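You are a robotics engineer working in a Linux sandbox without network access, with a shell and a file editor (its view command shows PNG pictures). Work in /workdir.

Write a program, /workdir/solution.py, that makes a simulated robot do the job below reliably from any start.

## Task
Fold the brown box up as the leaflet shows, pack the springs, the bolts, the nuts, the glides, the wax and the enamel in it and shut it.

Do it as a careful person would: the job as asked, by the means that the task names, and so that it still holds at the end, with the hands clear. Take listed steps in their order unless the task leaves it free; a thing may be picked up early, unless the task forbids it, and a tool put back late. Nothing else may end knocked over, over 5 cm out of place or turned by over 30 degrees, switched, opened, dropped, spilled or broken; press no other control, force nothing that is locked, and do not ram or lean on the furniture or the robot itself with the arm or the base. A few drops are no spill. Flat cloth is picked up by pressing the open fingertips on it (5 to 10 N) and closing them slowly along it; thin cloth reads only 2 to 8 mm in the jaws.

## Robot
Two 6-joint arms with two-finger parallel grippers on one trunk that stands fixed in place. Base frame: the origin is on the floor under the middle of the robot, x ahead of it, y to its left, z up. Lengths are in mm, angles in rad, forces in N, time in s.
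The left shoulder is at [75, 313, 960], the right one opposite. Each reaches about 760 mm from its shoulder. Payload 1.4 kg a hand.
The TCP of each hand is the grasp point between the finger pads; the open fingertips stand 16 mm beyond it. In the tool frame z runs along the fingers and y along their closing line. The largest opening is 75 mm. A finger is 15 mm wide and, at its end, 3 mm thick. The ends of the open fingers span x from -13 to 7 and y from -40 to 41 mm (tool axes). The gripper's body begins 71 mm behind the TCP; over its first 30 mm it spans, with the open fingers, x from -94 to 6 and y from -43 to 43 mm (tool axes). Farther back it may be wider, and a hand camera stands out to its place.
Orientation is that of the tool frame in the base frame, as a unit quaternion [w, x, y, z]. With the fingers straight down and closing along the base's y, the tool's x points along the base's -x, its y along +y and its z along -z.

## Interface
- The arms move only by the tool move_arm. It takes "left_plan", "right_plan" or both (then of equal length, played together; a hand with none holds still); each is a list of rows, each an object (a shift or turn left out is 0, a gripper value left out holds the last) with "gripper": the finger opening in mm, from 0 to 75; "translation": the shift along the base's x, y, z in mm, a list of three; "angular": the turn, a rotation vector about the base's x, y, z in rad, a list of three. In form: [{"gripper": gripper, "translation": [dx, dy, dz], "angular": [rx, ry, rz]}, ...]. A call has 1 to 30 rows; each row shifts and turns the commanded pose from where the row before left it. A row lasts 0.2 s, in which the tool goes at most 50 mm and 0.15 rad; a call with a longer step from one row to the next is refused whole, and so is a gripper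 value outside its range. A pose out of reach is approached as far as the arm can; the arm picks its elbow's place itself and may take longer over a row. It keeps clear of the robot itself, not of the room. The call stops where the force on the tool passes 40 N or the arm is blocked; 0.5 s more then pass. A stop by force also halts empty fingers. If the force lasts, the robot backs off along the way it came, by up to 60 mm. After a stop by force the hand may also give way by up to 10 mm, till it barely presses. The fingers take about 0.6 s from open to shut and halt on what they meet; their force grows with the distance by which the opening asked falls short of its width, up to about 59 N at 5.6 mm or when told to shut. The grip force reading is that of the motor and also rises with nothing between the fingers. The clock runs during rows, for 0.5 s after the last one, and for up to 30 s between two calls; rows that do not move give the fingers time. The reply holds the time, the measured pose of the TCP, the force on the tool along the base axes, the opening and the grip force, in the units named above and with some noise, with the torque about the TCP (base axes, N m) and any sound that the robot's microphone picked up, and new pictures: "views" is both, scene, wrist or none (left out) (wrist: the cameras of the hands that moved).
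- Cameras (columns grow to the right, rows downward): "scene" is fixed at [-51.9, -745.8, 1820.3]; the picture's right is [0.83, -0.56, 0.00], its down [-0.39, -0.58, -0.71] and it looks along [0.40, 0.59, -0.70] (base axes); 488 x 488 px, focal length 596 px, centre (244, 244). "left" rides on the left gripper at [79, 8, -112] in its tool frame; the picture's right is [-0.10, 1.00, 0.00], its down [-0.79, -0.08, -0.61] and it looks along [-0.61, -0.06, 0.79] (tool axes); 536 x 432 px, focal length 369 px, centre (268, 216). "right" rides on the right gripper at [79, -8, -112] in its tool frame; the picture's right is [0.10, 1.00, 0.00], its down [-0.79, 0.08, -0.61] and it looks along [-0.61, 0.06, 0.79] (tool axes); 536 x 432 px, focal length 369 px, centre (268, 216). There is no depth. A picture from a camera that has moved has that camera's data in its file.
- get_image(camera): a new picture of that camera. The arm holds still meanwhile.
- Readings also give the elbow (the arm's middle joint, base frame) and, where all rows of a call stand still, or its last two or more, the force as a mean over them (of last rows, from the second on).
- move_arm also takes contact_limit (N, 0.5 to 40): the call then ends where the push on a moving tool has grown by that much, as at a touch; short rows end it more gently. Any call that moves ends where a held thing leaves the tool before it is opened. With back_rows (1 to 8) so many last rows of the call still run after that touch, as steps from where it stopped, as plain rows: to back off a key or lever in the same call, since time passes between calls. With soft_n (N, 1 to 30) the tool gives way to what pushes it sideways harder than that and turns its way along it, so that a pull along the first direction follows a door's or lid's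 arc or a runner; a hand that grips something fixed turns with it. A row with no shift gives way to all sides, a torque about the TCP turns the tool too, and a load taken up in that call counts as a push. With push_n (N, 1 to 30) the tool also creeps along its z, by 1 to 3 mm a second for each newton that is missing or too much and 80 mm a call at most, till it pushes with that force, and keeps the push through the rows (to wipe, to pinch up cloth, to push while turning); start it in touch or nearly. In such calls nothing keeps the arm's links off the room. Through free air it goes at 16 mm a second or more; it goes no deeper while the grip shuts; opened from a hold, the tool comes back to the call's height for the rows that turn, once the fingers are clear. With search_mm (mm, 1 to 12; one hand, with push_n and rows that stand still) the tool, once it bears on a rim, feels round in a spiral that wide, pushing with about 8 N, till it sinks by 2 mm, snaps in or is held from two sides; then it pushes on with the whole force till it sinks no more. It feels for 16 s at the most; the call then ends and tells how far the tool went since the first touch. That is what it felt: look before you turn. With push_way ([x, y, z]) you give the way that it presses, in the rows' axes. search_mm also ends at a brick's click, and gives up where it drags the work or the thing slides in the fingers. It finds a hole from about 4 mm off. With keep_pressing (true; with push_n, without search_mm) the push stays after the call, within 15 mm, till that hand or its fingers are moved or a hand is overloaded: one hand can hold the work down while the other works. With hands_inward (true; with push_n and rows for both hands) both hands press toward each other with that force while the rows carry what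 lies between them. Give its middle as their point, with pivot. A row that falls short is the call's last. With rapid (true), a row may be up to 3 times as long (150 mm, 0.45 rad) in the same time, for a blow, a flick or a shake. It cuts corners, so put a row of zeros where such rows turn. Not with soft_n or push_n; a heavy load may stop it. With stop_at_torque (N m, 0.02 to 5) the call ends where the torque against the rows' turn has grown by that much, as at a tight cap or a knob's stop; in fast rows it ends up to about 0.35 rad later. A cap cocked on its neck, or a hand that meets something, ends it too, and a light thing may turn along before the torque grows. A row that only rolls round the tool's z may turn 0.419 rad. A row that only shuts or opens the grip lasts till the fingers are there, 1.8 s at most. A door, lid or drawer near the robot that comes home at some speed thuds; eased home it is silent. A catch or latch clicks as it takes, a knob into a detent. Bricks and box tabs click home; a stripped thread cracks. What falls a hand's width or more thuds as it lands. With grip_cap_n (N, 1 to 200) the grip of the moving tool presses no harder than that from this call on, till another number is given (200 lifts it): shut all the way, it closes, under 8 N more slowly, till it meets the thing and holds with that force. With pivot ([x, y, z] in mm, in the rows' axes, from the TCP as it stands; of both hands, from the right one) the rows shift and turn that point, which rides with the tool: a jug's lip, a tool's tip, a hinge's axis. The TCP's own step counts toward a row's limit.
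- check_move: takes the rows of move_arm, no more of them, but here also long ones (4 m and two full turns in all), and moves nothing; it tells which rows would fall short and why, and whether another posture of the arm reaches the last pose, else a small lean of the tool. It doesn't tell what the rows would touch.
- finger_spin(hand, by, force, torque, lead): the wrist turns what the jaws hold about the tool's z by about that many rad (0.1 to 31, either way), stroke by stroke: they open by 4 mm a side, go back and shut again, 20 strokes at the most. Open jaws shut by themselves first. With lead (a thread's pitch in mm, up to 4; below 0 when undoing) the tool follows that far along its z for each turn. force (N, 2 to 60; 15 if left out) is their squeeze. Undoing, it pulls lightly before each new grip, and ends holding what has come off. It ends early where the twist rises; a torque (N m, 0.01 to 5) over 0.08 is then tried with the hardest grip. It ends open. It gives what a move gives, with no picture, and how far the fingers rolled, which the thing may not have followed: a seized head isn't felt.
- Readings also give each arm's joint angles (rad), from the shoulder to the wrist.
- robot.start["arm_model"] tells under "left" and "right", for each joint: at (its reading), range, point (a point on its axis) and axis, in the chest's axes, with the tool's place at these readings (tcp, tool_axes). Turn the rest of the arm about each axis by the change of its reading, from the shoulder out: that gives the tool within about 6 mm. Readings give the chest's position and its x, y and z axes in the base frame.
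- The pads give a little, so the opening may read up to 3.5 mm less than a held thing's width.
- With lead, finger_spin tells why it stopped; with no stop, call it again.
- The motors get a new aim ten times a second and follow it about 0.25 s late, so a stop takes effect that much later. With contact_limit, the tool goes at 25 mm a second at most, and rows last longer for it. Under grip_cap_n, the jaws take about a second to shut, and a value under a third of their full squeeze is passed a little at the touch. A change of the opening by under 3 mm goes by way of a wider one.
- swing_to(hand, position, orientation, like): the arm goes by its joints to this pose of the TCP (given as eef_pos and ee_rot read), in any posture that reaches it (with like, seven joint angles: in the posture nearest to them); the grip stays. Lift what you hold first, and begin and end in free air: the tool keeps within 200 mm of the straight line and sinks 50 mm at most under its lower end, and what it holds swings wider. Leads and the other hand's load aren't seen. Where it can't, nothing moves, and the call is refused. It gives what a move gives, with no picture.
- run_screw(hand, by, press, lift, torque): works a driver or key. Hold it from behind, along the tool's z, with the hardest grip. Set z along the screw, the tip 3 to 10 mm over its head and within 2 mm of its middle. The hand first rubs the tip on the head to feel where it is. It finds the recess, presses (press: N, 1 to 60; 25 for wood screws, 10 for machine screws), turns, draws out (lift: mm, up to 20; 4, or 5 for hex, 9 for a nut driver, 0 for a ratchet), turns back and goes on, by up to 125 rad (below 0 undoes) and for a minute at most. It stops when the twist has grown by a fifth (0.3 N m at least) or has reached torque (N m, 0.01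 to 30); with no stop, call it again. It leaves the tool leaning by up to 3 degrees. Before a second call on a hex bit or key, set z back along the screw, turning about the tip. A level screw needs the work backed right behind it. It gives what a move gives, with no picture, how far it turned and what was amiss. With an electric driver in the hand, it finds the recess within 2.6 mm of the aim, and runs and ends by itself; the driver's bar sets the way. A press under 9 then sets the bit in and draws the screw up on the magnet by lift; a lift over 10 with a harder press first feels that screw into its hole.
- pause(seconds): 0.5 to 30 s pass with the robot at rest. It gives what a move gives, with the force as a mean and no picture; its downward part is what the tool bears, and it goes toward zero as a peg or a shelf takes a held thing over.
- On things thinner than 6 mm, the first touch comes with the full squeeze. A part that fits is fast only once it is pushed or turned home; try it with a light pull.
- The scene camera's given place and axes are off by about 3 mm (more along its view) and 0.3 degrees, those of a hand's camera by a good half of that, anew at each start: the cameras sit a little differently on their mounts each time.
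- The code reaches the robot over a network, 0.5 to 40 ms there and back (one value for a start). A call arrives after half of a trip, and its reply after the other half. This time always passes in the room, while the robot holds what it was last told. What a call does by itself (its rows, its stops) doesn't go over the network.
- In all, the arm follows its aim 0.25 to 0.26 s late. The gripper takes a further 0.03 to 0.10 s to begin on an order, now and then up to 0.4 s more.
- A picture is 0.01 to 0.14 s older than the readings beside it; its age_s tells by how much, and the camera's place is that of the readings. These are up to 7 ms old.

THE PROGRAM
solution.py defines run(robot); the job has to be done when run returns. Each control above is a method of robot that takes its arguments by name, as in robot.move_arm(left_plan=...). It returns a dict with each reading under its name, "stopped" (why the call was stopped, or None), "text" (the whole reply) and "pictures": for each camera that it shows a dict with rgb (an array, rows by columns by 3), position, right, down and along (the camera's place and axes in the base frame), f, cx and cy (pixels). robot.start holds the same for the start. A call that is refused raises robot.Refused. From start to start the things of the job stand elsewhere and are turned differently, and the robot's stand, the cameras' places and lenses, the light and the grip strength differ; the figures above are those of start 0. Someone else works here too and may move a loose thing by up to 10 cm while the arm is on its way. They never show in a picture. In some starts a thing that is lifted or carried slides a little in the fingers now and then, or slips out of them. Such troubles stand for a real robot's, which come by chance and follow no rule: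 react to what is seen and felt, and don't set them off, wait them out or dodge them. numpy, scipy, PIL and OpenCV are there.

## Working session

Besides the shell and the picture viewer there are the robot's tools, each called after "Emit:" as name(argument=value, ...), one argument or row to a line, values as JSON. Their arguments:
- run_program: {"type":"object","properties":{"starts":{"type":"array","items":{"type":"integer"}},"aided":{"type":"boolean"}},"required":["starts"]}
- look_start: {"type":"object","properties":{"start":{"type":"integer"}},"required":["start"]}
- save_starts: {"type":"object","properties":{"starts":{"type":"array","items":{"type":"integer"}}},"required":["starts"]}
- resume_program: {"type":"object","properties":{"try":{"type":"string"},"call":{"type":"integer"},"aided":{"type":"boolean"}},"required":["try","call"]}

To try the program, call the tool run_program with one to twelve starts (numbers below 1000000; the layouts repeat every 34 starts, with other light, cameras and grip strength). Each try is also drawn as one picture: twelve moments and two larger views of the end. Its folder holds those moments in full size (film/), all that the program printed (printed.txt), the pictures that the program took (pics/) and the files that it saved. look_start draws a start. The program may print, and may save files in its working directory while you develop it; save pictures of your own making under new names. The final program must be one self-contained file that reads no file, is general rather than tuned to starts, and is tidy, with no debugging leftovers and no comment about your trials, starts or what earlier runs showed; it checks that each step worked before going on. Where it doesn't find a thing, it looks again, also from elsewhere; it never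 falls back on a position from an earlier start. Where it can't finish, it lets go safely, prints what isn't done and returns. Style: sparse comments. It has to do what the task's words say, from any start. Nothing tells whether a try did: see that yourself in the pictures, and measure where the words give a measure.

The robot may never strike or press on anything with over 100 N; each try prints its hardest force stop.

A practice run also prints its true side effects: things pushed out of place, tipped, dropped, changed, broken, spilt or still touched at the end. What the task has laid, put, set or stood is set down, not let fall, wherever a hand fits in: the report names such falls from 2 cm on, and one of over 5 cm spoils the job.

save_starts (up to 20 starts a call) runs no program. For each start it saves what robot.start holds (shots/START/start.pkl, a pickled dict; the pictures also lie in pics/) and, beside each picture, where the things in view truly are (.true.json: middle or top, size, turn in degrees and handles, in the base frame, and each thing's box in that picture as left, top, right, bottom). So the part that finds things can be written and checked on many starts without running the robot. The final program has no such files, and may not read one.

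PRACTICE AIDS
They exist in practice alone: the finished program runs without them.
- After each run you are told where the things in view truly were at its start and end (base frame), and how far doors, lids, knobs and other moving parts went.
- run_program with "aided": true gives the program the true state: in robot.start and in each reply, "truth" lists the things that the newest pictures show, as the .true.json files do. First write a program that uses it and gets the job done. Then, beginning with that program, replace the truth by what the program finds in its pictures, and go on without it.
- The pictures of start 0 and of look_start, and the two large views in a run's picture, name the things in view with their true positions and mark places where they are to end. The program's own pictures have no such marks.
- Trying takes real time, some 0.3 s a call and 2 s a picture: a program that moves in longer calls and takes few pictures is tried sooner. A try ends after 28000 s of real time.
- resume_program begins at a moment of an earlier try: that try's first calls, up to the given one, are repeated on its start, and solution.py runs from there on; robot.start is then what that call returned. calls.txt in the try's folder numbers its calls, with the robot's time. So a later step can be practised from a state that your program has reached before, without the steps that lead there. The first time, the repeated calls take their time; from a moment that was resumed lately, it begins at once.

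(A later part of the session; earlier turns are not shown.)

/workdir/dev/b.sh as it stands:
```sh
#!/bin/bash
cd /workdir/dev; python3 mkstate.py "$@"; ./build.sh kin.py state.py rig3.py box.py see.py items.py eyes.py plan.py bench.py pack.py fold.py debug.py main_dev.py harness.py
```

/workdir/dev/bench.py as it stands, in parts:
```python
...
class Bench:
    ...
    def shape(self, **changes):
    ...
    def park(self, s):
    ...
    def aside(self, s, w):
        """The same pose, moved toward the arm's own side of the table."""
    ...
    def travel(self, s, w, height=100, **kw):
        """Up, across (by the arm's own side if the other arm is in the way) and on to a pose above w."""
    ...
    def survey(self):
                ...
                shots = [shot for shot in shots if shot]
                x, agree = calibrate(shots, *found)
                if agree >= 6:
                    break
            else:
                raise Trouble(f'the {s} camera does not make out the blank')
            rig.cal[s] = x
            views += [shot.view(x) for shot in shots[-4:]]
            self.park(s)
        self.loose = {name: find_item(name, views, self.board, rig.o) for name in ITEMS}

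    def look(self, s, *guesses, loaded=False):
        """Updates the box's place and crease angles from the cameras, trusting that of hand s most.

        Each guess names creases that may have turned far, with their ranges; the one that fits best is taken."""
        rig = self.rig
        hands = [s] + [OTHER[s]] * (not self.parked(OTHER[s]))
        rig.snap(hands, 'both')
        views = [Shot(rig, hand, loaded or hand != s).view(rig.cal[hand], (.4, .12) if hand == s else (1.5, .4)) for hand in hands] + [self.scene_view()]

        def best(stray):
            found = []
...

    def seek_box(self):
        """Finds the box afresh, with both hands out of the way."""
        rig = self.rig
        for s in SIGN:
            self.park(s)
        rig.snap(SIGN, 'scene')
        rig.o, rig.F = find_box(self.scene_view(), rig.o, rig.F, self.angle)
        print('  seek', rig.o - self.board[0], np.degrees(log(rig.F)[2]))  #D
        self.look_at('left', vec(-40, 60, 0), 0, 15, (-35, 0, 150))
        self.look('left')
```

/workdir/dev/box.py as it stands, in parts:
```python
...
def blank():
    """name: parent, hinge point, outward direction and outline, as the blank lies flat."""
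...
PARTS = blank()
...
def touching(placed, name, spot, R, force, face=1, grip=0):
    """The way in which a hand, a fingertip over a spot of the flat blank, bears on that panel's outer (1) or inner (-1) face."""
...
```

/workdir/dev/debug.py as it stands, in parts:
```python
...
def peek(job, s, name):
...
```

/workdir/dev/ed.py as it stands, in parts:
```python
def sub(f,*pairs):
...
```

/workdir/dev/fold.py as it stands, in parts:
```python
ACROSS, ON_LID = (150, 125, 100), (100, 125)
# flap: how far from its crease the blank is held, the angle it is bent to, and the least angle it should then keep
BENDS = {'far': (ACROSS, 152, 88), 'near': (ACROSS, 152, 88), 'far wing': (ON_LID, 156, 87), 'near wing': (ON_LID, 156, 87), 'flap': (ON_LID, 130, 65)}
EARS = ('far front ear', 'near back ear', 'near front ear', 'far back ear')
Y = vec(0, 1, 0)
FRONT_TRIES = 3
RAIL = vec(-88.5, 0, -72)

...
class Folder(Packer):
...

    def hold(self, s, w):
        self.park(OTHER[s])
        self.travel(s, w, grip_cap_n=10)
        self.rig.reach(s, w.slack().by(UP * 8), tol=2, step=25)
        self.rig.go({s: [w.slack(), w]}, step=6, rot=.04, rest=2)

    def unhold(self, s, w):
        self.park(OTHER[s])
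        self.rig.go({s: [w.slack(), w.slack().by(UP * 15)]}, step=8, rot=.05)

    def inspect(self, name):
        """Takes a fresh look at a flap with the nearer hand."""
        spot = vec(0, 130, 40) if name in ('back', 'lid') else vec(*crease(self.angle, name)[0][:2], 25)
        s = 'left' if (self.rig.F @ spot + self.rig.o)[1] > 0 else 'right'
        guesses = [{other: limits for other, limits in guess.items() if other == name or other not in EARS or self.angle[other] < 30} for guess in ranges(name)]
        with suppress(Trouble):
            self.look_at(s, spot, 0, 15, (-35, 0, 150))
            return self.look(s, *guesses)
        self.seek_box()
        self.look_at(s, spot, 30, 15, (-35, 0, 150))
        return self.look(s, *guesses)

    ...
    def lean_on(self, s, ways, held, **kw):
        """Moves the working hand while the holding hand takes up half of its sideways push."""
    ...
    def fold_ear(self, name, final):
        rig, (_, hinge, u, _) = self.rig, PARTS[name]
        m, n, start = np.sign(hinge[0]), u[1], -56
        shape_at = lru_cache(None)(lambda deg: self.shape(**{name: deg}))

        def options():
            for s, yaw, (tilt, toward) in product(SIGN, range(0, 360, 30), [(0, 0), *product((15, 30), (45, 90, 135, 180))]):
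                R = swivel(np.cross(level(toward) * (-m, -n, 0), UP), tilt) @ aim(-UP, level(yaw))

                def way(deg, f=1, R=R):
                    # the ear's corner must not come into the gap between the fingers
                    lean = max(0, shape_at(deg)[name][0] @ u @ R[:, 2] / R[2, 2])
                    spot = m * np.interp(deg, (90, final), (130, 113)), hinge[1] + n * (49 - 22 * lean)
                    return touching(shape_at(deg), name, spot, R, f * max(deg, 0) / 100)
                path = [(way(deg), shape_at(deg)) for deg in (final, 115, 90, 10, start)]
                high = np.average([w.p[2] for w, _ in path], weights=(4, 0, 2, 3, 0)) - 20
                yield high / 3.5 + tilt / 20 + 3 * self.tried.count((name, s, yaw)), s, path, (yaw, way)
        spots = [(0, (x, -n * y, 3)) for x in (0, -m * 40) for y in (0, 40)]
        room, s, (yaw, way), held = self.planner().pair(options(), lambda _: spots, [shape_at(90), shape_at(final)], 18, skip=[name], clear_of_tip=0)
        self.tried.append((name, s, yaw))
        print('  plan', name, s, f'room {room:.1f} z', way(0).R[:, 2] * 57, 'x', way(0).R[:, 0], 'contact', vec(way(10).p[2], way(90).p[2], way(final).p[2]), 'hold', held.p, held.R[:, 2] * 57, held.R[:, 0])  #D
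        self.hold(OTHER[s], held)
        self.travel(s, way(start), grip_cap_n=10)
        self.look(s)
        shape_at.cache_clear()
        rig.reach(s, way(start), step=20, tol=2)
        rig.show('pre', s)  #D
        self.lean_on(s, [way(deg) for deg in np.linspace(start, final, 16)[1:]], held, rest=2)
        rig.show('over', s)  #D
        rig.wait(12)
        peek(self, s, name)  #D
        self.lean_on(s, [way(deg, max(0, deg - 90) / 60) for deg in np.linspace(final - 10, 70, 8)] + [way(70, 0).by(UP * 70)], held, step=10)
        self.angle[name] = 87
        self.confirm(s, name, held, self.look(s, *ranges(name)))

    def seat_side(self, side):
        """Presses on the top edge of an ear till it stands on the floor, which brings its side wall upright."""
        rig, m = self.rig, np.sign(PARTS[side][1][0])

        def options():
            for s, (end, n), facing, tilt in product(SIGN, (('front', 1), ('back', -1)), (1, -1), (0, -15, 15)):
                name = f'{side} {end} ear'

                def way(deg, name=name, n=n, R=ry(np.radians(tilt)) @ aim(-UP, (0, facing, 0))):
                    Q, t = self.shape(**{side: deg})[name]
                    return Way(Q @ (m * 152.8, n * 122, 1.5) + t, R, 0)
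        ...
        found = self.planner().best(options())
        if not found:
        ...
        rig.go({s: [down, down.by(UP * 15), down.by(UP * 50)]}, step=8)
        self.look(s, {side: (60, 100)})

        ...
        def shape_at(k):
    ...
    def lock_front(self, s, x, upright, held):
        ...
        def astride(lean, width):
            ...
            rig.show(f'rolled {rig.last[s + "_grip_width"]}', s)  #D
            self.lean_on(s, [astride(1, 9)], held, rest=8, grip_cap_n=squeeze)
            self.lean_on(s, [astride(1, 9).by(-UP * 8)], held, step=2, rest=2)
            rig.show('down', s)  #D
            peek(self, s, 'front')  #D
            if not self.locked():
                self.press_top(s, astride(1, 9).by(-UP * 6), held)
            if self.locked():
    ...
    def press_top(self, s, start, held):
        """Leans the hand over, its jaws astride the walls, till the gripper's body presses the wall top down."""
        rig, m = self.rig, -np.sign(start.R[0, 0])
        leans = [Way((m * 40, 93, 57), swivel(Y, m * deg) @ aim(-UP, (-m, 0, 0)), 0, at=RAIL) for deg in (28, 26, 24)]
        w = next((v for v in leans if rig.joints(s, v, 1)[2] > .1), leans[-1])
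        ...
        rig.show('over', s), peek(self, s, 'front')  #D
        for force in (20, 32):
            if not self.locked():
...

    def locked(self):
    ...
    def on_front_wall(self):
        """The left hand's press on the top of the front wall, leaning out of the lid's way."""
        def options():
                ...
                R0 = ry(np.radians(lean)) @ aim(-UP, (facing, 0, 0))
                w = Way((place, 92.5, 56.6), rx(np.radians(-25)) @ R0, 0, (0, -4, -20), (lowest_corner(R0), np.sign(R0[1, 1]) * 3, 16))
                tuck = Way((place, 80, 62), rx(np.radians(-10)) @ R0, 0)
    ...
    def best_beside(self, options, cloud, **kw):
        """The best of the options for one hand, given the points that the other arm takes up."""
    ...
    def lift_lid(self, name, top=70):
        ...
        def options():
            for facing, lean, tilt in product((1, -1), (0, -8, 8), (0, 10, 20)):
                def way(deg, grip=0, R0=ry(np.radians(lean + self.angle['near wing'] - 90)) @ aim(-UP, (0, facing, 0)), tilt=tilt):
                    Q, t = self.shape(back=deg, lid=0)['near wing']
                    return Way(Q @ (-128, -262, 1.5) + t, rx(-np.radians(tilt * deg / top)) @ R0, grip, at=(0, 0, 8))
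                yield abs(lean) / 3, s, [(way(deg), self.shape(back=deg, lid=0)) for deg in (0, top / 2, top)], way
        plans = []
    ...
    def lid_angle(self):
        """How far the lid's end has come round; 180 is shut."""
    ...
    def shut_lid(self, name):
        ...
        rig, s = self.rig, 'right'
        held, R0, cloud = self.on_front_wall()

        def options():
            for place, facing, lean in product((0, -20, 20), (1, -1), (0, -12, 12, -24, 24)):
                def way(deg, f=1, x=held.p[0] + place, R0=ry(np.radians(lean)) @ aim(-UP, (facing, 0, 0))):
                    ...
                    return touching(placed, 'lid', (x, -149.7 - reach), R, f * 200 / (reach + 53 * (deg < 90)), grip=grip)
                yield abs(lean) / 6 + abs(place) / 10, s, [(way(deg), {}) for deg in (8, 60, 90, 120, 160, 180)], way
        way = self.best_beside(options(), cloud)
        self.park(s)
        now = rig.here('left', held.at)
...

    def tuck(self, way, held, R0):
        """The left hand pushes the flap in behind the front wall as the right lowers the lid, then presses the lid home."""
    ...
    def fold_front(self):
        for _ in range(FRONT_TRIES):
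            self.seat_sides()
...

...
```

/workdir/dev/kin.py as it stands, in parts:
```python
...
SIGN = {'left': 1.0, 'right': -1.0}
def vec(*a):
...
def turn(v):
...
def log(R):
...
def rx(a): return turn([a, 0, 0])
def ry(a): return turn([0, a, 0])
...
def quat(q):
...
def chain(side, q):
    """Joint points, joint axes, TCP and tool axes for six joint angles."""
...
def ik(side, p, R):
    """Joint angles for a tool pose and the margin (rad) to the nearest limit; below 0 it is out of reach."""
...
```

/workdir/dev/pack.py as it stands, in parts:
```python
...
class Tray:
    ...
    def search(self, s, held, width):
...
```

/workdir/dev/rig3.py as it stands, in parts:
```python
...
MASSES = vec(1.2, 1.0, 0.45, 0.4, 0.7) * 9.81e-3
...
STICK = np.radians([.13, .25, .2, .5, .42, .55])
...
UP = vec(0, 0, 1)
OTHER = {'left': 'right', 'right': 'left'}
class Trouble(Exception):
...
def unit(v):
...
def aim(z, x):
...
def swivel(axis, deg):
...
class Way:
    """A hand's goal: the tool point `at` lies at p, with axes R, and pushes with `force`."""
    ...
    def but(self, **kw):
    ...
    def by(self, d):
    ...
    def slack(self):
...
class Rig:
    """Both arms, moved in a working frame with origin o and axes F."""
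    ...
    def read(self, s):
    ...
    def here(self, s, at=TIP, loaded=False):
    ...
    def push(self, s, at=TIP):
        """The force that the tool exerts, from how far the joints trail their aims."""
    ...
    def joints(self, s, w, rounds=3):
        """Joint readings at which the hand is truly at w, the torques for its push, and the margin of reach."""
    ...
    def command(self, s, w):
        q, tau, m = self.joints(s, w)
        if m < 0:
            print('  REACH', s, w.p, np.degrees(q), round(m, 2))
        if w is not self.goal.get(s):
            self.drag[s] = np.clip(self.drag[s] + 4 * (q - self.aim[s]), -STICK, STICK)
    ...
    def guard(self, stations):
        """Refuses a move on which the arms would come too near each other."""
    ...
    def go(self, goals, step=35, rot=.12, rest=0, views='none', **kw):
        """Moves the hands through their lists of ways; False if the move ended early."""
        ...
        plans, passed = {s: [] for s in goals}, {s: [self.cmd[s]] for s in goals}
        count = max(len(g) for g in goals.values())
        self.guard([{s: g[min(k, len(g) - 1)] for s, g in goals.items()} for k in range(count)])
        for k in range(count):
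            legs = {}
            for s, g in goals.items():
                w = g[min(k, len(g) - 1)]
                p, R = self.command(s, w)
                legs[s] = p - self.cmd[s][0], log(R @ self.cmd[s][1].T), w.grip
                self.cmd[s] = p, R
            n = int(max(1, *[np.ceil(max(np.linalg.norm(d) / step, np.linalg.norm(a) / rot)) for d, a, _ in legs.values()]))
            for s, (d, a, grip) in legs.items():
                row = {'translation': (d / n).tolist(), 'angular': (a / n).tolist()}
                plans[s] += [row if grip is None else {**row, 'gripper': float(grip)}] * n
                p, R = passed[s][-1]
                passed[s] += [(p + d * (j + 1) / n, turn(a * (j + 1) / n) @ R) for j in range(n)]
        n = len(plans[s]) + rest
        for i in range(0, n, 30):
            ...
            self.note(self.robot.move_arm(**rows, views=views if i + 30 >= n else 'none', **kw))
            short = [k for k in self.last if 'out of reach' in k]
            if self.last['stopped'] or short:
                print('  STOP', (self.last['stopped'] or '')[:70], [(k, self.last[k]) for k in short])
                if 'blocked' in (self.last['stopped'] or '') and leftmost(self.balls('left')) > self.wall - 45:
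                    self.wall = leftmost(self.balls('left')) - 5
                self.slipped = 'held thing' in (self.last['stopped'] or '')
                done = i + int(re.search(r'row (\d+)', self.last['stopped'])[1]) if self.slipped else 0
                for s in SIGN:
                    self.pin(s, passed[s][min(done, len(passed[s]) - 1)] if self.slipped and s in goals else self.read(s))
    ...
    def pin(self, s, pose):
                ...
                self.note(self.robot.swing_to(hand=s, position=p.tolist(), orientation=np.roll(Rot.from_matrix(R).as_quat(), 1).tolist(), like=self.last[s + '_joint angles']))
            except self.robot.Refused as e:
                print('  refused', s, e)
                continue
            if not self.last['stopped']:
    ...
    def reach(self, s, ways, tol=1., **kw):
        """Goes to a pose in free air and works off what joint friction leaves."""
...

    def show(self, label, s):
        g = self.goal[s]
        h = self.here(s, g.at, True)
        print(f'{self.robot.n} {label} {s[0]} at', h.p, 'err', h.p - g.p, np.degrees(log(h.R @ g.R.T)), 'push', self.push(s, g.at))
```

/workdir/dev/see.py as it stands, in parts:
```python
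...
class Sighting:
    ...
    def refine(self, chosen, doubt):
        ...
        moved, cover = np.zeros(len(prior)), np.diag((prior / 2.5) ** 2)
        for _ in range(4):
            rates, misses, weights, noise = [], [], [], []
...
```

View /tmp/e.png

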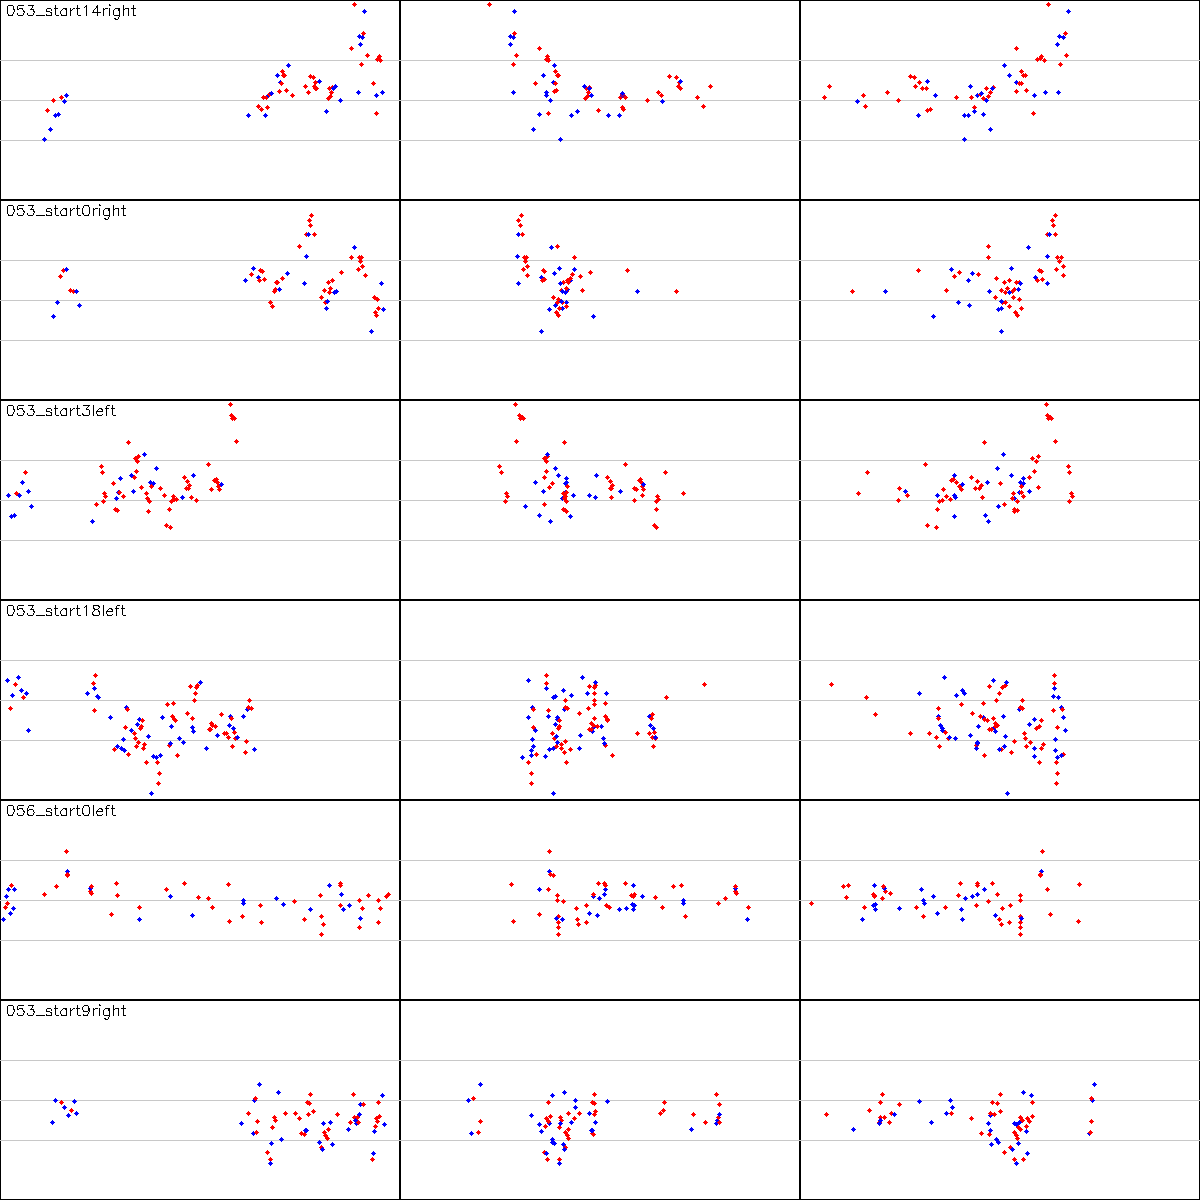

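```bash
cd /workdir/dev; export OMP_NUM_THREADS=1 OPENBLAS_NUM_THREADS=1; cat > t51.py <<'E'
import sys,pickle,numpy as np,glob
exec(open('kin.py').read());exec(open('rig3.py').read())
np.set_printoptions(precision=2,suppress=True,linewidth=200)
def grav(side,q):
    pts, axes, p, R = chain(side, q)
    cs = np.array([(pts[1] + pts[2]) / 2, (pts[2] + pts[3]) / 2, (pts[3] + pts[4]) / 2, pts[4] + R[:, 2] * 20, pts[4] + R @ vec(5, 0, 70)])
    t = np.zeros(6)
    for j in range(1, 6):
        d = MASSES[j - 1:] @ (cs[j - 1:] - pts[j]); t[j] = d[0] * axes[j][1] - d[1] * axes[j][0]
    return t
def load(run):
    f=open(f'/workdir/runs/{run}/log.pkl','rb')
    cmd={};D={s:[] for s in SIGN};z={s:np.zeros(6) for s in SIGN};qc={}
    while True:
        try: n,name,kw,o=pickle.load(f)
        except Exception: break
        if name=='mark' or 'left_eef_pos' not in o: continue
        for s in SIGN:
            p,R=vec(*o[s+'_eef_pos']),quat(o[s+'_ee_rot'])
            if name=='start': cmd[s]=p,R;qc[s]=ik(s,p,R)[0];continue
            if name=='swing_to' and kw['hand']==s: cmd[s]=vec(*kw['position']),quat(kw['orientation'])
            rows=[r for r in kw.get(s+'_plan',[]) if 'translation' in r]
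            for r in rows:
                cmd[s]=cmd[s][0]+r.get('translation',0),turn(vec(*r.get('angular',(0,0,0))))@cmd[s][1]
                q=ik(s,*cmd[s])[0];z[s]=np.clip(z[s]+(q-qc[s])/STICK,-1,1);qc[s]=q
            if o.get('stopped'): cmd[s]=p,R;continue
            qr=ik(s,p,R)[0]
            if rows and len(kw[s+'_plan'])-len(rows)>1:
                D[s].append(dict(n=n,t=o['time'],dev=np.degrees(qc[s]-qr),z=z[s].copy(),g=grav(s,qr),q=qr,F=vec(*o[s+'_contact_force']),dp=p-cmd[s][0],dr=np.degrees(log(R@cmd[s][1].T)),p=p,w=o[s+'_grip_width']))
    return D
ALL={d.split('/')[3]:load(d.split('/')[3]) for d in sorted(glob.glob('/workdir/runs/053*/log.pkl'))}
pickle.dump(ALL,open('/tmp/dev53.pkl','wb'))
for run,D in ALL.items():
    for s in SIGN:
        A=[d for d in D[s] if d['p'][2]>790]
        dev,z,g,dp,dr=[np.array([d[k] for d in A]) for k in('dev','z','g','dp','dr')]
        co=[np.linalg.lstsq(np.c_[z[:,j],np.ones(len(A))],dev[:,j],rcond=None) for j in range(5)]
        print(run[4:],s[0],len(A),'fr',np.array([c[0][0] for c in co]),'b',np.array([c[0][1] for c in co]),'sd',np.array([np.sqrt(c[1][0]/len(A)) for c in co]),'dp',dp.mean(0).round(1))
E
python3 t51.py
```

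```text
start0 l 36 fr [0.04 0.22 0.12 0.46 0.41] b [ 0.08  0.03 -0.17  0.1   0.12] sd [0.11 0.22 0.34 0.28 0.29] dp [-1.1  0.2 -0.2]
start0 r 52 fr [0.03 0.28 0.05 0.56 0.39] b [ 0.13 -0.07  0.34 -0.32  0.14] sd [0.09 0.24 0.52 0.35 0.11] dp [ 0.4 -1.2  1.7]
start12 l 47 fr [0.04 0.27 0.1  0.44 0.33] b [-0.11  0.05 -0.29  0.1   0.06] sd [0.07 0.18 0.38 0.31 0.16] dp [-1.3 -0.8 -0. ]
start12 r 42 fr [0.01 0.25 0.05 0.45 0.34] b [ 0.01  0.12 -0.51  0.27  0.09] sd [0.12 0.19 0.34 0.33 0.16] dp [-1.8 -0.1 -0.4]
start13 l 48 fr [0.03 0.21 0.13 0.43 0.33] b [ 0.01 -0.02 -0.01 -0.01 -0.05] sd [0.1  0.2  0.38 0.34 0.16] dp [-0.1  0.4  0.4]
start13 r 32 fr [0.02 0.22 0.23 0.57 0.39] b [ 0.02  0.05 -0.09 -0.15 -0.05] sd [0.09 0.17 0.29 0.3  0.15] dp [ 0.1 -0.4  0.7]
start14 l 39 fr [0.07 0.31 0.07 0.23 0.37] b [-0.02 -0.05 -0.02 -0.16  0.04] sd [0.13 0.18 0.3  0.76 0.2 ] dp [-0.8 -0.4  0.4]
start14 r 45 fr [0.04 0.31 0.3  0.54 0.46] b [ 0.01 -0.2   0.13 -0.18  0.02] sd [0.08 0.33 0.53 0.38 0.13] dp [ 0.3 -0.5  0.5]
start16 l 43 fr [0.05 0.25 0.14 0.41 0.35] b [ 0.02 -0.13 -0.1   0.19  0.02] sd [0.17 0.32 0.39 0.3  0.21] dp [-0.5  0.  -1.1]
start16 r 45 fr [0.01 0.25 0.07 0.34 0.36] b [-0.01  0.15 -0.1  -0.09  0.03] sd [0.17 0.26 0.43 0.35 0.26] dp [-0.3 -0.2  1.4]
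start17 l 38 fr [0.03 0.24 0.08 0.25 0.35] b [-0.16  0.   -0.14  0.17  0.05] sd [0.16 0.22 0.35 0.26 0.13] dp [-0.3 -1.5 -0.3]
start17 r 41 fr [0.04 0.2  0.08 0.37 0.43] b [-0.03  0.1  -0.19 -0.06  0.03] sd [0.17 0.23 0.43 0.3  0.21] dp [-1.4 -0.3  0.5]
start18 l 41 fr [ 0.02  0.27 -0.07  0.36  0.4 ] b [ 0.06  0.23 -0.58  0.33  0.  ] sd [0.1  0.38 0.6  0.44 0.21] dp [-1.5  0.1  0.1]
start18 r 39 fr [0.04 0.33 0.35 0.6  0.35] b [ 0.07 -0.12 -0.27  0.15  0.04] sd [0.13 0.42 0.72 0.44 0.19] dp [-0.6 -0.6 -1. ]
start2 l 54 fr [0.02 0.23 0.12 0.46 0.41] b [ 0.11 -0.2  -0.12  0.18  0.04] sd [0.2  0.26 0.38 0.39 0.15] dp [-0.1  1.  -1.3]
start2 r 47 fr [0.05 0.29 0.14 0.49 0.36] b [-0.   -0.39  0.54 -0.41  0.1 ] sd [0.13 0.21 0.38 0.48 0.15] dp [ 1.2 -0.   0.8]
start3 l 41 fr [0.02 0.31 0.15 0.51 0.39] b [-0.07 -0.35  0.44 -0.35  0.15] sd [0.13 0.37 0.69 0.43 0.2 ] dp [-0.3 -0.5 -0. ]
start3 r 46 fr [0.03 0.22 0.17 0.44 0.41] b [ 0.03  0.31 -0.88  0.44  0.08] sd [0.18 0.4  0.87 0.63 0.15] dp [-1.9 -1.  -0.8]
start5 l 38 fr [0.04 0.23 0.04 0.31 0.3 ] b [ 0.01  0.27 -0.5   0.26 -0.04] sd [0.14 0.23 0.43 0.33 0.12] dp [-0.9  0.1  0.3]
start5 r 39 fr [0.03 0.32 0.16 0.33 0.34] b [-0.05 -0.14 -0.02 -0.03 -0.07] sd [0.14 0.2  0.49 0.36 0.14] dp [ 0.1 -0.4 -0. ]
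start7 l 58 fr [1.69 3.36 0.46 0.61 1.92] b [ 1.4  -3.12 -0.14  1.28  1.37] sd [6.29 8.1  0.9  3.76 3.23] dp [-3.6 -0.5 -7.6]
start7 r 32 fr [0.03 0.26 0.08 0.31 0.42] b [ 0.05  0.01 -0.13  0.05  0.13] sd [0.11 0.19 0.18 0.17 0.13] dp [-0.8  0.6  0.2]
start9 l 49 fr [0.01 0.26 0.18 0.42 0.4 ] b [ 0.13  0.09 -0.12 -0.04  0.21] sd [0.12 0.22 0.39 0.29 0.24] dp [-0.5  0.2  1. ]
start9 r 46 fr [0.04 0.29 0.02 0.35 0.39] b [ 0.05  0.24 -0.67  0.34  0.05] sd [0.1  0.25 0.44 0.33 0.24] dp [-1.  -1.   0.1]
```

```bash
cd /workdir/dev; export OMP_NUM_THREADS=1 OPENBLAS_NUM_THREADS=1; sed -e "s/r.get('translation',0)/np.round(r['translation'],TD)/; s/vec(\*r.get('angular',(0,0,0)))/np.round(r['angular'],AD)/; s#glob.glob('/workdir/runs/053\*/log.pkl')#glob.glob('/workdir/runs/053_start[239]/log.pkl')#; s#pickle.dump.*##" t51.py > /tmp/t52.py; for a in "1 9" "1 3" "9 3"; do set -- $a; echo "== $a"; (echo "TD=$1;AD=$2"; cat /tmp/t52.py) > t52.py; python3 t52.py | cut -c1-200 | sed 's/fr \[[^]]*\]//'; done
```

```text
== 1 9
start2 l 54  b [ 0.   -0.01 -0.02 -0.11  0.03] sd [0.21 0.26 0.37 0.34 0.16] dp [-0.3  0.4  0. ]
start2 r 47  b [ 0.04 -0.19  0.03 -0.1   0.09] sd [0.12 0.24 0.39 0.43 0.14] dp [ 0.  -0.7  0.1]
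start3 l 41  b [ 0.   -0.07  0.   -0.16  0.16] sd [0.13 0.34 0.6  0.37 0.2 ] dp [-1.   0.4  0.1]
start3 r 46  b [-0.05 -0.14  0.23 -0.22  0.08] sd [0.13 0.27 0.47 0.42 0.15] dp [-0.1  0.3  0.3]
start9 l 49  b [ 0.04  0.12 -0.28  0.09  0.18] sd [0.12 0.22 0.36 0.3  0.24] dp [-1.1 -0.4  0.5]
start9 r 46  b [-0.01  0.06 -0.18  0.01  0.04] sd [0.09 0.24 0.38 0.3  0.24] dp [-0.3 -0.2  0.9]
== 1 3
start2 l 54  b [-0.07  0.06 -0.03 -0.12 -0.12] sd [0.23 0.47 0.74 0.83 0.38] dp [-0.3  0.4  0. ]
start2 r 47  b [-0.08 -0.42  0.48 -0.62 -0.15] sd [0.12 0.3  0.65 0.83 0.28] dp [ 0.  -0.7  0.1]
start3 l 41  b [ 0.03  0.1  -0.32  0.14  0.31] sd [0.13 0.37 0.64 0.49 0.26] dp [-1.   0.4  0.1]
start3 r 46  b [-0.12 -0.1   0.17 -0.2  -0.08] sd [0.13 0.39 0.68 0.63 0.25] dp [-0.1  0.3  0.3]
start9 l 49  b [ 0.23 -0.38  0.56 -0.74  0.69] sd [0.21 0.83 1.54 1.44 0.42] dp [-1.1 -0.4  0.5]
start9 r 46  b [ 0.07 -0.09 -0.02 -0.19  0.21] sd [0.11 0.28 0.49 0.48 0.32] dp [-0.3 -0.2  0.9]
== 9 3
start2 l 54  b [ 0.04 -0.13 -0.13  0.17 -0.11] sd [0.24 0.41 0.77 0.9  0.38] dp [-0.1  1.  -1.3]
start2 r 47  b [-0.12 -0.62  0.99 -0.93 -0.14] sd [0.16 0.29 0.73 0.92 0.3 ] dp [ 1.2 -0.   0.8]
start3 l 41  b [-0.04 -0.18  0.13 -0.05  0.3 ] sd [0.12 0.39 0.69 0.5  0.26] dp [-0.3 -0.5 -0. ]
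start3 r 46  b [-0.03  0.35 -0.94  0.45 -0.08] sd [0.2  0.58 1.17 0.91 0.25] dp [-1.9 -1.  -0.8]
start9 l 49  b [ 0.32 -0.41  0.72 -0.87  0.71] sd [0.23 0.82 1.54 1.44 0.43] dp [-0.5  0.2  1. ]
start9 r 46  b [ 0.13  0.09 -0.51  0.14  0.22] sd [0.12 0.29 0.53 0.5  0.32] dp [-1.  -1.   0.1]
```

```bash
cd /workdir/dev; export OMP_NUM_THREADS=1 OPENBLAS_NUM_THREADS=1; sed -i "s#053_start\[239\]#05[368]_start[02379]#" /tmp/t52.py; for a in "9 9" "1 9" "1 4"; do set -- $a; echo "== $a"; (echo "TD=$1;AD=$2"; cat /tmp/t52.py | sed "s/if d\['p'\]\[2\]>790/if d['p'][2]>(790 if '053' in run else 860)/") > t52.py; python3 t52.py | grep -v "^start7 l 58" | cut -c1-200 | sed -E 's/fr \[[^]]*\]//; s/b \[[^]]*\]//' | paste - - ; done
```

```text
== 9 9
start0 l 36   sd [0.11 0.22 0.34 0.28 0.29] dp [-1.1  0.2 -0.2]	start0 r 52   sd [0.09 0.24 0.52 0.35 0.11] dp [ 0.4 -1.2  1.7]
start2 l 54   sd [0.2  0.26 0.38 0.39 0.15] dp [-0.1  1.  -1.3]	start2 r 47   sd [0.13 0.21 0.38 0.48 0.15] dp [ 1.2 -0.   0.8]
start3 l 41   sd [0.13 0.37 0.69 0.43 0.2 ] dp [-0.3 -0.5 -0. ]	start3 r 46   sd [0.18 0.4  0.87 0.63 0.15] dp [-1.9 -1.  -0.8]
start7 r 32   sd [0.11 0.19 0.18 0.17 0.13] dp [-0.8  0.6  0.2]	start9 l 49   sd [0.12 0.22 0.39 0.29 0.24] dp [-0.5  0.2  1. ]
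start9 r 46   sd [0.1  0.25 0.44 0.33 0.24] dp [-1.  -1.   0.1]	start0 l 18   sd [0.18 0.22 0.24 0.22 0.15] dp [-1. -0.  0.]
start0 r 9   sd [0.11 0.18 0.38 0.37 0.26] dp [-0.2 -0.1  0.1]	start7 l 13   sd [0.09 0.31 0.25 0.17 0.09] dp [-0.6 -0.2 -0.2]
start7 r 9   sd [0.07 0.09 0.16 0.15 0.15] dp [-0.1 -0.8 -0. ]	
== 1 9
start0 l 36   sd [0.08 0.17 0.29 0.26 0.29] dp [-1.  -0.4  0.1]	start0 r 52   sd [0.07 0.15 0.34 0.31 0.1 ] dp [-0.6 -0.6  0.4]
start2 l 54   sd [0.21 0.26 0.37 0.34 0.16] dp [-0.3  0.4  0. ]	start2 r 47   sd [0.12 0.24 0.39 0.43 0.14] dp [ 0.  -0.7  0.1]
start3 l 41   sd [0.13 0.34 0.6  0.37 0.2 ] dp [-1.   0.4  0.1]	start3 r 46   sd [0.13 0.27 0.47 0.42 0.15] dp [-0.1  0.3  0.3]
start7 r 32   sd [0.08 0.12 0.18 0.19 0.13] dp [-0.4  0.4  0.2]	start9 l 49   sd [0.12 0.22 0.36 0.3  0.24] dp [-1.1 -0.4  0.5]
start9 r 46   sd [0.09 0.24 0.38 0.3  0.24] dp [-0.3 -0.2  0.9]	start0 l 18   sd [0.11 0.1  0.2  0.23 0.14] dp [-1.1 -0.8 -0.3]
start0 r 9   sd [0.11 0.2  0.4  0.34 0.26] dp [-0.3 -0.1 -0.5]	start7 l 13   sd [0.07 0.14 0.12 0.14 0.08] dp [-0.4  0.5 -0.1]
start7 r 9   sd [0.07 0.08 0.14 0.14 0.15] dp [-0.  -0.6 -0.3]	
== 1 4
start0 l 36   sd [0.07 0.17 0.29 0.27 0.31] dp [-1.  -0.4  0.1]	start0 r 52   sd [0.06 0.15 0.34 0.3  0.1 ] dp [-0.6 -0.6  0.4]
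start2 l 54   sd [0.21 0.25 0.37 0.35 0.18] dp [-0.3  0.4  0. ]	start2 r 47   sd [0.12 0.25 0.4  0.45 0.14] dp [ 0.  -0.7  0.1]
start3 l 41   sd [0.13 0.33 0.58 0.36 0.2 ] dp [-1.   0.4  0.1]	start3 r 46   sd [0.12 0.25 0.44 0.39 0.15] dp [-0.1  0.3  0.3]
start7 r 32   sd [0.08 0.12 0.16 0.16 0.13] dp [-0.4  0.4  0.2]	start9 l 49   sd [0.12 0.21 0.35 0.29 0.27] dp [-1.1 -0.4  0.5]
start9 r 46   sd [0.09 0.27 0.45 0.34 0.25] dp [-0.3 -0.2  0.9]	start0 l 18   sd [0.11 0.11 0.2  0.25 0.13] dp [-1.1 -0.8 -0.3]
start0 r 9   sd [0.1  0.2  0.4  0.34 0.25] dp [-0.3 -0.1 -0.5]	start7 l 13   sd [0.06 0.13 0.13 0.14 0.09] dp [-0.4  0.5 -0.1]
start7 r 9   sd [0.07 0.07 0.13 0.14 0.15] dp [-0.  -0.6 -0.3]	
```

```bash
cd /workdir/dev; for f in fold rig3 bench plan pack; do cp $f.py old/${f}058.py; done; cat > /tmp/e1.py <<'E'
from ed import sub
sub('rig3.py',
("""        count = max(len(g) for g in goals.values())
        self.guard([{s: g[min(k, len(g) - 1)] for s, g in goals.items()} for k in range(count)])
        for k in range(count):
            legs = {}
            for s, g in goals.items():
                w = g[min(k, len(g) - 1)]
                p, R = self.command(s, w)
                legs[s] = p - self.cmd[s][0], log(R @ self.cmd[s][1].T), w.grip
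                self.cmd[s] = p, R
""", """        stations = [{s: g[min(k, len(g) - 1)] for s, g in goals.items()} for k in range(max(map(len, goals.values())))]
        self.guard(stations)
        for station in stations:
            legs = {}
            for s, w in station.items():
                p, R = self.command(s, w)
                legs[s] = p - self.cmd[s][0], log(R @ self.cmd[s][1].T), w.grip
"""),
("""                row = {'translation': (d / n).tolist(), 'angular': (a / n).tolist()}
                plans[s] += [row if grip is None else {**row, 'gripper': float(grip)}] * n
                p, R = passed[s][-1]
                passed[s] += [(p + d * (j + 1) / n, turn(a * (j + 1) / n) @ R) for j in range(n)]
""", """                # the robot rounds each row, so only rounded rows add up to a known pose
                shifts, twist = np.diff(np.outer(np.linspace(0, 1, n + 1), d).round(1), axis=0).round(1), (a / n).round(4)
                for shift in shifts:
                    row = {'translation': shift.tolist(), 'angular': twist.tolist()}
                    plans[s].append(row if grip is None else {**row, 'gripper': float(grip)})
                    self.cmd[s] = self.cmd[s][0] + shift, turn(twist) @ self.cmd[s][1]
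                    passed[s].append(self.cmd[s])
"""),
("""        q, tau, m = self.joints(s, w)
        if m < 0:
            print('  REACH', s, w.p, np.degrees(q), round(m, 2))
""", """        q, tau, _ = self.joints(s, w)
        if _ < 0: print('  REACH', s, w.p, np.degrees(q), round(_, 2))  #D
"""),
("""            short = [k for k in self.last if 'out of reach' in k]
            if self.last['stopped'] or short:
                print('  STOP', (self.last['stopped'] or '')[:70], [(k, self.last[k]) for k in short])
                if 'blocked' in (self.last['stopped'] or '') and""", """            why = self.last['stopped'] or ''
            if why or any('out of reach' in key for key in self.last):
                print('  STOP', why[:85], [(k, self.last[k]) for k in self.last if 'out of reach' in k])  #D
                if 'blocked' in why and"""),
("""                self.slipped = 'held thing' in (self.last['stopped'] or '')
                done = i + int(re.search(r'row (\\d+)', self.last['stopped'])[1]) if self.slipped else 0
""", """                self.slipped, row = 'held thing' in why, re.search(r'row (\\d+)', why)
                done = i + (int(row[1]) if row else 30)
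"""),
("""            except self.robot.Refused as e:
                print('  refused', s, e)
""", """            except self.robot.Refused:
                print('  refused', s)  #D
"""),
("""
    def show(self, label, s):
        g = self.goal[s]
        h = self.here(s, g.at, True)
        print(f'{self.robot.n} {label} {s[0]} at', h.p, 'err', h.p - g.p, np.degrees(log(h.R @ g.R.T)), 'push', self.push(s, g.at))
""", ""))
open('debug.py','a').write('''

def _show(self, label, s):
    g = self.goal[s]
    h = self.here(s, g.at, True)
    print(f'{self.robot.n} {label} {s[0]} at', h.p, 'err', h.p - g.p, np.degrees(log(h.R @ g.R.T)), 'push', self.push(s, g.at))


Rig.show = _show
''')
sub('fold.py',
("'flap': (ON_LID, 130, 65)}", "'flap': (ON_LID, 132, 70)}"),
("FRONT_TRIES = 3\n", ""),
("for _ in range(FRONT_TRIES):", "for _ in range(4):"),
("""    def hold(self, s, w):
        self.park(OTHER[s])
        self.travel(s, w, grip_cap_n=10)
        self.rig.reach(s, w.slack().by(UP * 8), tol=2, step=25)
        self.rig.go({s: [w.slack(), w]}, step=6, rot=.04, rest=2)
""", """    def hold(self, s, w):
        self.park(OTHER[s])
        self.press(s, w)

    def press(self, s, w):
        \"\"\"Touches down before it bears on, as the soft wrist would swing a free finger aside.\"\"\"
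        self.travel(s, w, grip_cap_n=10)
        self.rig.reach(s, w.slack().by(UP * 8), tol=2, step=25)
        self.rig.go({s: [w.slack().by(-UP * 2)] * 2 + [w.but(force=w.force * (0, 0, .5)), w]}, step=6, rot=.04, rest=2)
"""),
("""            return self.look(s, *guesses)
        self.seek_box()
""", """            seen = self.look(s, *guesses)
            if seen.share > .52:
                return seen
        self.seek_box(*guesses)
"""),
("yield high / 3.5 + tilt / 20 + 3 * self.tried", "yield high / 3.5 + tilt / 20 + 3 * (m * R[0, 0] > .6) + 3 * self.tried"),
("""        shape_at.cache_clear()
        rig.reach(s, way(start), step=20, tol=2)
""", """        if self.angle[side] > 84:
            self.ease_side(s, side, n * 55, way(0).R, held)
        shape_at.cache_clear()
        rig.reach(s, [way(start).by(UP * 55), way(start)], step=20, tol=2)
"""),
("rig, (_, hinge, u, _) = self.rig, PARTS[name]\n        m, n, start", "rig, (side, hinge, u, _) = self.rig, PARTS[name]\n        m, n, start"),
("""    def seat_side(self, side):""", """    def ease_side(self, s, side, place, R, held):
        \"\"\"Leans a side wall out a little, so that its ears swing clear of the blank.\"\"\"
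        def way(deg, force=0):
            return touching(self.shape(**{side: deg}), side, (np.sign(PARTS[side][1][0]) * 143, place), R, force, face=-1)
        inside = way(115)
        self.lean_on(s, [inside.by(UP * 45), inside], held, step=20, rest=1)
        self.lean_on(s, [way(84, .6)], held, step=4, rest=20)
        self.rig.show('eased', s), peek(self, s, side)  #D
        self.lean_on(s, [inside, inside.by(UP * 45)], held, step=15)
        self.angle[side] = 84

    def seat_side(self, side):"""),
("self.look(s, {side: (60, 100)})", "self.look(s, {side: (60, 100), **{ear: (40, 100) for ear in EARS if PARTS[ear][0] == side}})"),
("""            self.lean_on(s, [astride(1, 9)], held, rest=8, grip_cap_n=squeeze)
""", """            self.lean_on(s, [astride(1, 9)], held, rest=8, grip_cap_n=squeeze)
"""),
("""            if not self.locked():
                self.press_top(""", """            if not self.locked() and rig.last[s + '_grip_width'] < 13:
                self.press_top("""),
("Way((m * 40, 93, 57)", "Way((m * 60, 93, 57)"),
("for force in (20, 32):", "for force in (20, 27):"),
("w = Way((place, 92.5, 56.6), rx(np.radians(-25))", "w = Way((place, 95, 56.6), rx(np.radians(-25))"),
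("""            for facing, lean, tilt in product((1, -1), (0, -8, 8), (0, 10, 20)):
                def way(deg, grip=0, R0=ry(np.radians(lean + self.angle['near wing'] - 90)) @ aim(-UP, (0, facing, 0)), tilt=tilt):
                    Q, t = self.shape(back=deg, lid=0)['near wing']
                    return Way(Q @ (-128, -262, 1.5) + t, rx(-np.radians(tilt * deg / top)) @ R0, grip, at=(0, 0, 8))
                yield abs(lean) / 3, s,""", """            # jaws that leant outward would undo the wing's fold
            for facing, lean, tilt, y in product((1, -1), (4, 1, 9), (0, 10, 20), (-262, -285)):
                def way(deg, grip=0, R0=swivel(Y, lean) @ aim(-UP, (0, facing, 0)), lean=lean, tilt=tilt, y=y):
                    Q, t = self.shape(back=deg, lid=0, **{'near wing': 91 + lean})['near wing']
                    return Way(Q @ (-128, y, 1.5) + t, rx(-np.radians(tilt * deg / top)) @ R0, grip, at=(0, 0, 8))
                yield abs(lean - 4) / 3 + (y < -270), s,"""),
("""        self.park(s)
        now = rig.here('left', held.at)
        if np.linalg.norm(now.p - held.p) > 8 or np.linalg.norm(now.R - held.R) > .2:
            self.hold('left', held)
        first = way(8, 0)
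        self.travel(s, first.by(-Y * 70), height=80, grip_cap_n=60)
        rig.go({s: [first.by(-Y * 70), first]}, step=20, rest=2)
        for a, b in ((8, 50), (50, 110), (110, 140), (140, 154)):
            if not rig.go({s: [way(deg) for deg in np.linspace(a, b, 10)[1:]]}, step=15, rest=2):
                raise Trouble('the lid does not come over')
            rig.show(f'{b}', s)  #D
        self.tuck(way, held, R0)
""", """        self.back_box(held)
        first, tip = way(low, 0), rig.here('left', held.at, True).p
        self.travel(s, first.by(-Y * 45), height=80, grip_cap_n=60)
        rig.go({s: [first.by(-Y * 45), first]}, step=20, rest=2)
        for a, b in ((low, 50), (50, 110), (110, 135), (135, 147)):
            moved = rig.go({s: [way(deg) for deg in np.linspace(a, b, 10)[1:]]}, step=15, rest=2)
            rig.show(f'{b}', s), rig.show(f'{b}', 'left')  #D
            rig.o = rig.o + rig.F @ Y * max(0, rig.here('left', held.at, True).p[1] - tip[1] - 2)
            if not moved or rig.push(s, way(b).at) @ unit(way(b).force) > 16:
                raise Trouble('the lid does not come over')
        self.tuck(way, held, R0)

    def back_box(self, held):
        \"\"\"Sets the left hand on the narrow top of the front wall, and sees that it has not slipped off.\"\"\"
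        w = held
        for _ in range(3):
            self.hold('left', w)
            self.rig.show('backed', 'left')  #D
            _, across, sunk = self.rig.here('left', held.at, True).p - held.p
            if abs(across) < 8 and sunk > -6:
                return
            self.unhold('left', w)
            self.travel('left', w, rest=2)
            self.look('left')
            w = w.by(-Y * np.sign(across) * 3)
        raise Trouble('the finger slips off the front wall')
"""),
("""        held, R0, cloud = self.on_front_wall()

        def options():""", """        held, R0, cloud = self.on_front_wall()
        low = np.clip(self.lid_angle() - 8, 11, 16)

        def options():"""),
("""                yield abs(lean) / 6 + abs(place) / 10, s, [(way(deg), {}) for deg in (8, 60, 90, 120, 160, 180)], way
        way = self.best_beside(options(), cloud)
""", """                yield abs(lean) / 6 + abs(place) / 10, s, [(way(deg), {}) for deg in (low, 60, 90, 120, 160, 180)], way
        way = self.best_beside(options(), cloud, clear_of_tip=0)
"""),
)
sub('bench.py',
("def seek_box(self):", "def seek_box(self, *guesses):"),
("""(-35, 0, 150))
        self.look('left')""", """(-35, 0, 150))
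        self.look('left', *guesses)"""))
E
python3 /tmp/e1.py 2>&1 || (cp /tmp/e1.py e1_.py; python3 e1_.py); grep -n "def lid_angle" -A5 fold.py; cat mock.py | head -70; grep -n "def find_box" -A28 see.py eyes.py | cut -c1-200
```

```text
Traceback (most recent call last):
  File "/tmp/e1.py", line 1, in <module>
    from ed import sub
ModuleNotFoundError: No module named 'ed'
483:    def lid_angle(self):
484-        """How far the lid's end has come round; 180 is shut."""
485-        _, y, z = crease(self.angle, 'flap')[0]
486-        return (np.degrees(np.arctan2(z - 54.6, -96.6 - y)) + 90) % 360 - 90
487-
488-    def shut_lid(self, name):
import sys,time,pickle
exec(open('/workdir/solution.py').read())
np.set_printoptions(precision=1,suppress=True,linewidth=200)
class Mock:
    class Refused(Exception): pass
    def __init__(self,start):
        self.start={k:v for k,v in start.items()};self.n=0;self.t=0;self.truth={}
        self.pose={s:(vec(*start[s+'_eef_pos']),quat(start[s+'_ee_rot'])) for s in SIGN};self.grip={s:start[s+'_grip_width'] for s in SIGN}
        self.trail=[]
    def reply(self):
        self.n+=1;o={'stopped':None,'time':self.t,'pictures':{},'text':''}
        for s in SIGN:
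            p,R=self.pose[s];q,m=ik(s,p,R)
            if m<0: print('   MOCK out of reach',s,p,round(m,2))
            o.update({s+'_eef_pos':p.tolist(),s+'_ee_rot':np.roll(Rot.from_matrix(R).as_quat(),1).tolist(),s+'_joint angles':np.insert(q,2,0).tolist(),s+'_grip_width':self.grip[s],s+'_contact_force':[0,0,0],s+'_finger_force':0})
        return o
    def move_arm(self,left_plan=None,right_plan=None,**kw):
        for s,plan in (('left',left_plan),('right',right_plan)):
            for r in plan or []:
                p,R=self.pose[s];d=vec(*r.get('translation',(0,0,0)));a=vec(*r.get('angular',(0,0,0)))
                assert np.linalg.norm(d)<=50 and np.linalg.norm(a)<=.15 and len(plan)<=30 and 0<=r.get('gripper',0)<=75,(r,len(plan))
                self.pose[s]=p+d,turn(a)@R;self.grip[s]=r.get('gripper',self.grip[s])
                q,m=ik(s,*self.pose[s])
                if m<0: print('   MOCK row out of reach',s,self.pose[s][0],round(m,2))
                self.trail.append((self.n,s,*self.pose[s],self.grip[s]))
        if left_plan and right_plan: assert len(left_plan)==len(right_plan)
        self.t+=.2*len(left_plan or right_plan)+.5
        return self.reply()
    def pause(self,seconds): self.t+=seconds;return self.reply()
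    def swing_to(self,hand,position,orientation,like=None): self.pose[hand]=vec(*position),quat(orientation);return self.reply()
    def mark(self,*a,**k): pass
see.py:270:def find_box(view, o, F, angles):
see.py-271-    """The place and axes at which the box's cut edges best fit a picture, up to a hand's width from the given ones."""
see.py-272-    light, red = [cv2.GaussianBlur(view.planes[..., k], (0, 0), 1.3) / unit_step for k, unit_step in ((0, .025), (1, .012))]
see.py-273-    slopes = np.dstack([np.gradient(plane, axis=axis) for plane in (light, red) for axis in (1, 0)])
see.py-274-    shifts, best = grid(*[np.arange(-120, 121, 5.)] * 2, (0,)), (-1,)
see.py-275-    for yaw in np.arange(-24, 25, 1.5):
see.py-276-        G = F @ swivel(UP, yaw)
see.py-277-        e = Edges(view, o, G, angles, EDGE_KIND == CUT, 1)
see.py-278-        uv = view.project((e.P @ G.T + o)[:, None] + shifts)[0].astype(np.float32)
see.py-279-        g = cv2.remap(slopes, uv[..., 0], uv[..., 1], cv2.INTER_LINEAR)
see.py-280-        step = np.hypot(*[dot(g[..., k:k + 2], e.across[:, None]) for k in (0, 2)])
see.py-281-        score = e.weight @ (step / (1 + step)) / e.weight.sum()
see.py-282-        best = max(best, (score.max(), o + shifts[score.argmax()], G), key=lambda b: b[0])
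see.py-283-    return best[1:]
see.py-284-
see.py-285-
see.py-286-def find_board(view):
see.py-287-    """The blank's origin and axes, from where a picture shows the packing board."""
see.py-288-    best = (-1,)
see.py-289-    low, high = BOARD_OUTLINE.min(0), BOARD_OUTLINE.max(0)
see.py-290-    size = np.rint((high - low) / 5).astype(int)[::-1]
see.py-291-    for yaw in np.arange(-12, 12.1, 1.5):
see.py-292-        F = rz(np.radians(yaw))
see.py-293-        P = grid(np.arange(-900, 900, 5.), np.arange(0, 1000, 5.), (BOARD_TOP,))[:, [1, 0, 2]].reshape(200, 360, 3) @ F.T
see.py-294-        _, _, yellow, hidden = view.sample(view.project(P)[0]).transpose(2, 0, 1)
see.py-295-        seen = 1 - hidden
see.py-296-        inner, outer, wide = [[cv2.boxFilter(a, -1, tuple(size + k), normalize=False, borderType=cv2.BORDER_CONSTANT) for a in (yellow.clip(-.1, .6) * seen, seen)] for k in (-12, 0, 12)]
see.py-297-        score = (outer[0] - inner[0]) / (outer[1] - inner[1] + 300) - (wide[0] - outer[0] + 60) / (wide[1] - outer[1] + 300)
see.py-298-        best = max(best, (score.max(), P.reshape(-1, 3)[score.argmax()] - F @ (*(low + high) / 2, 0), F), key=lambda b: b[0])
```

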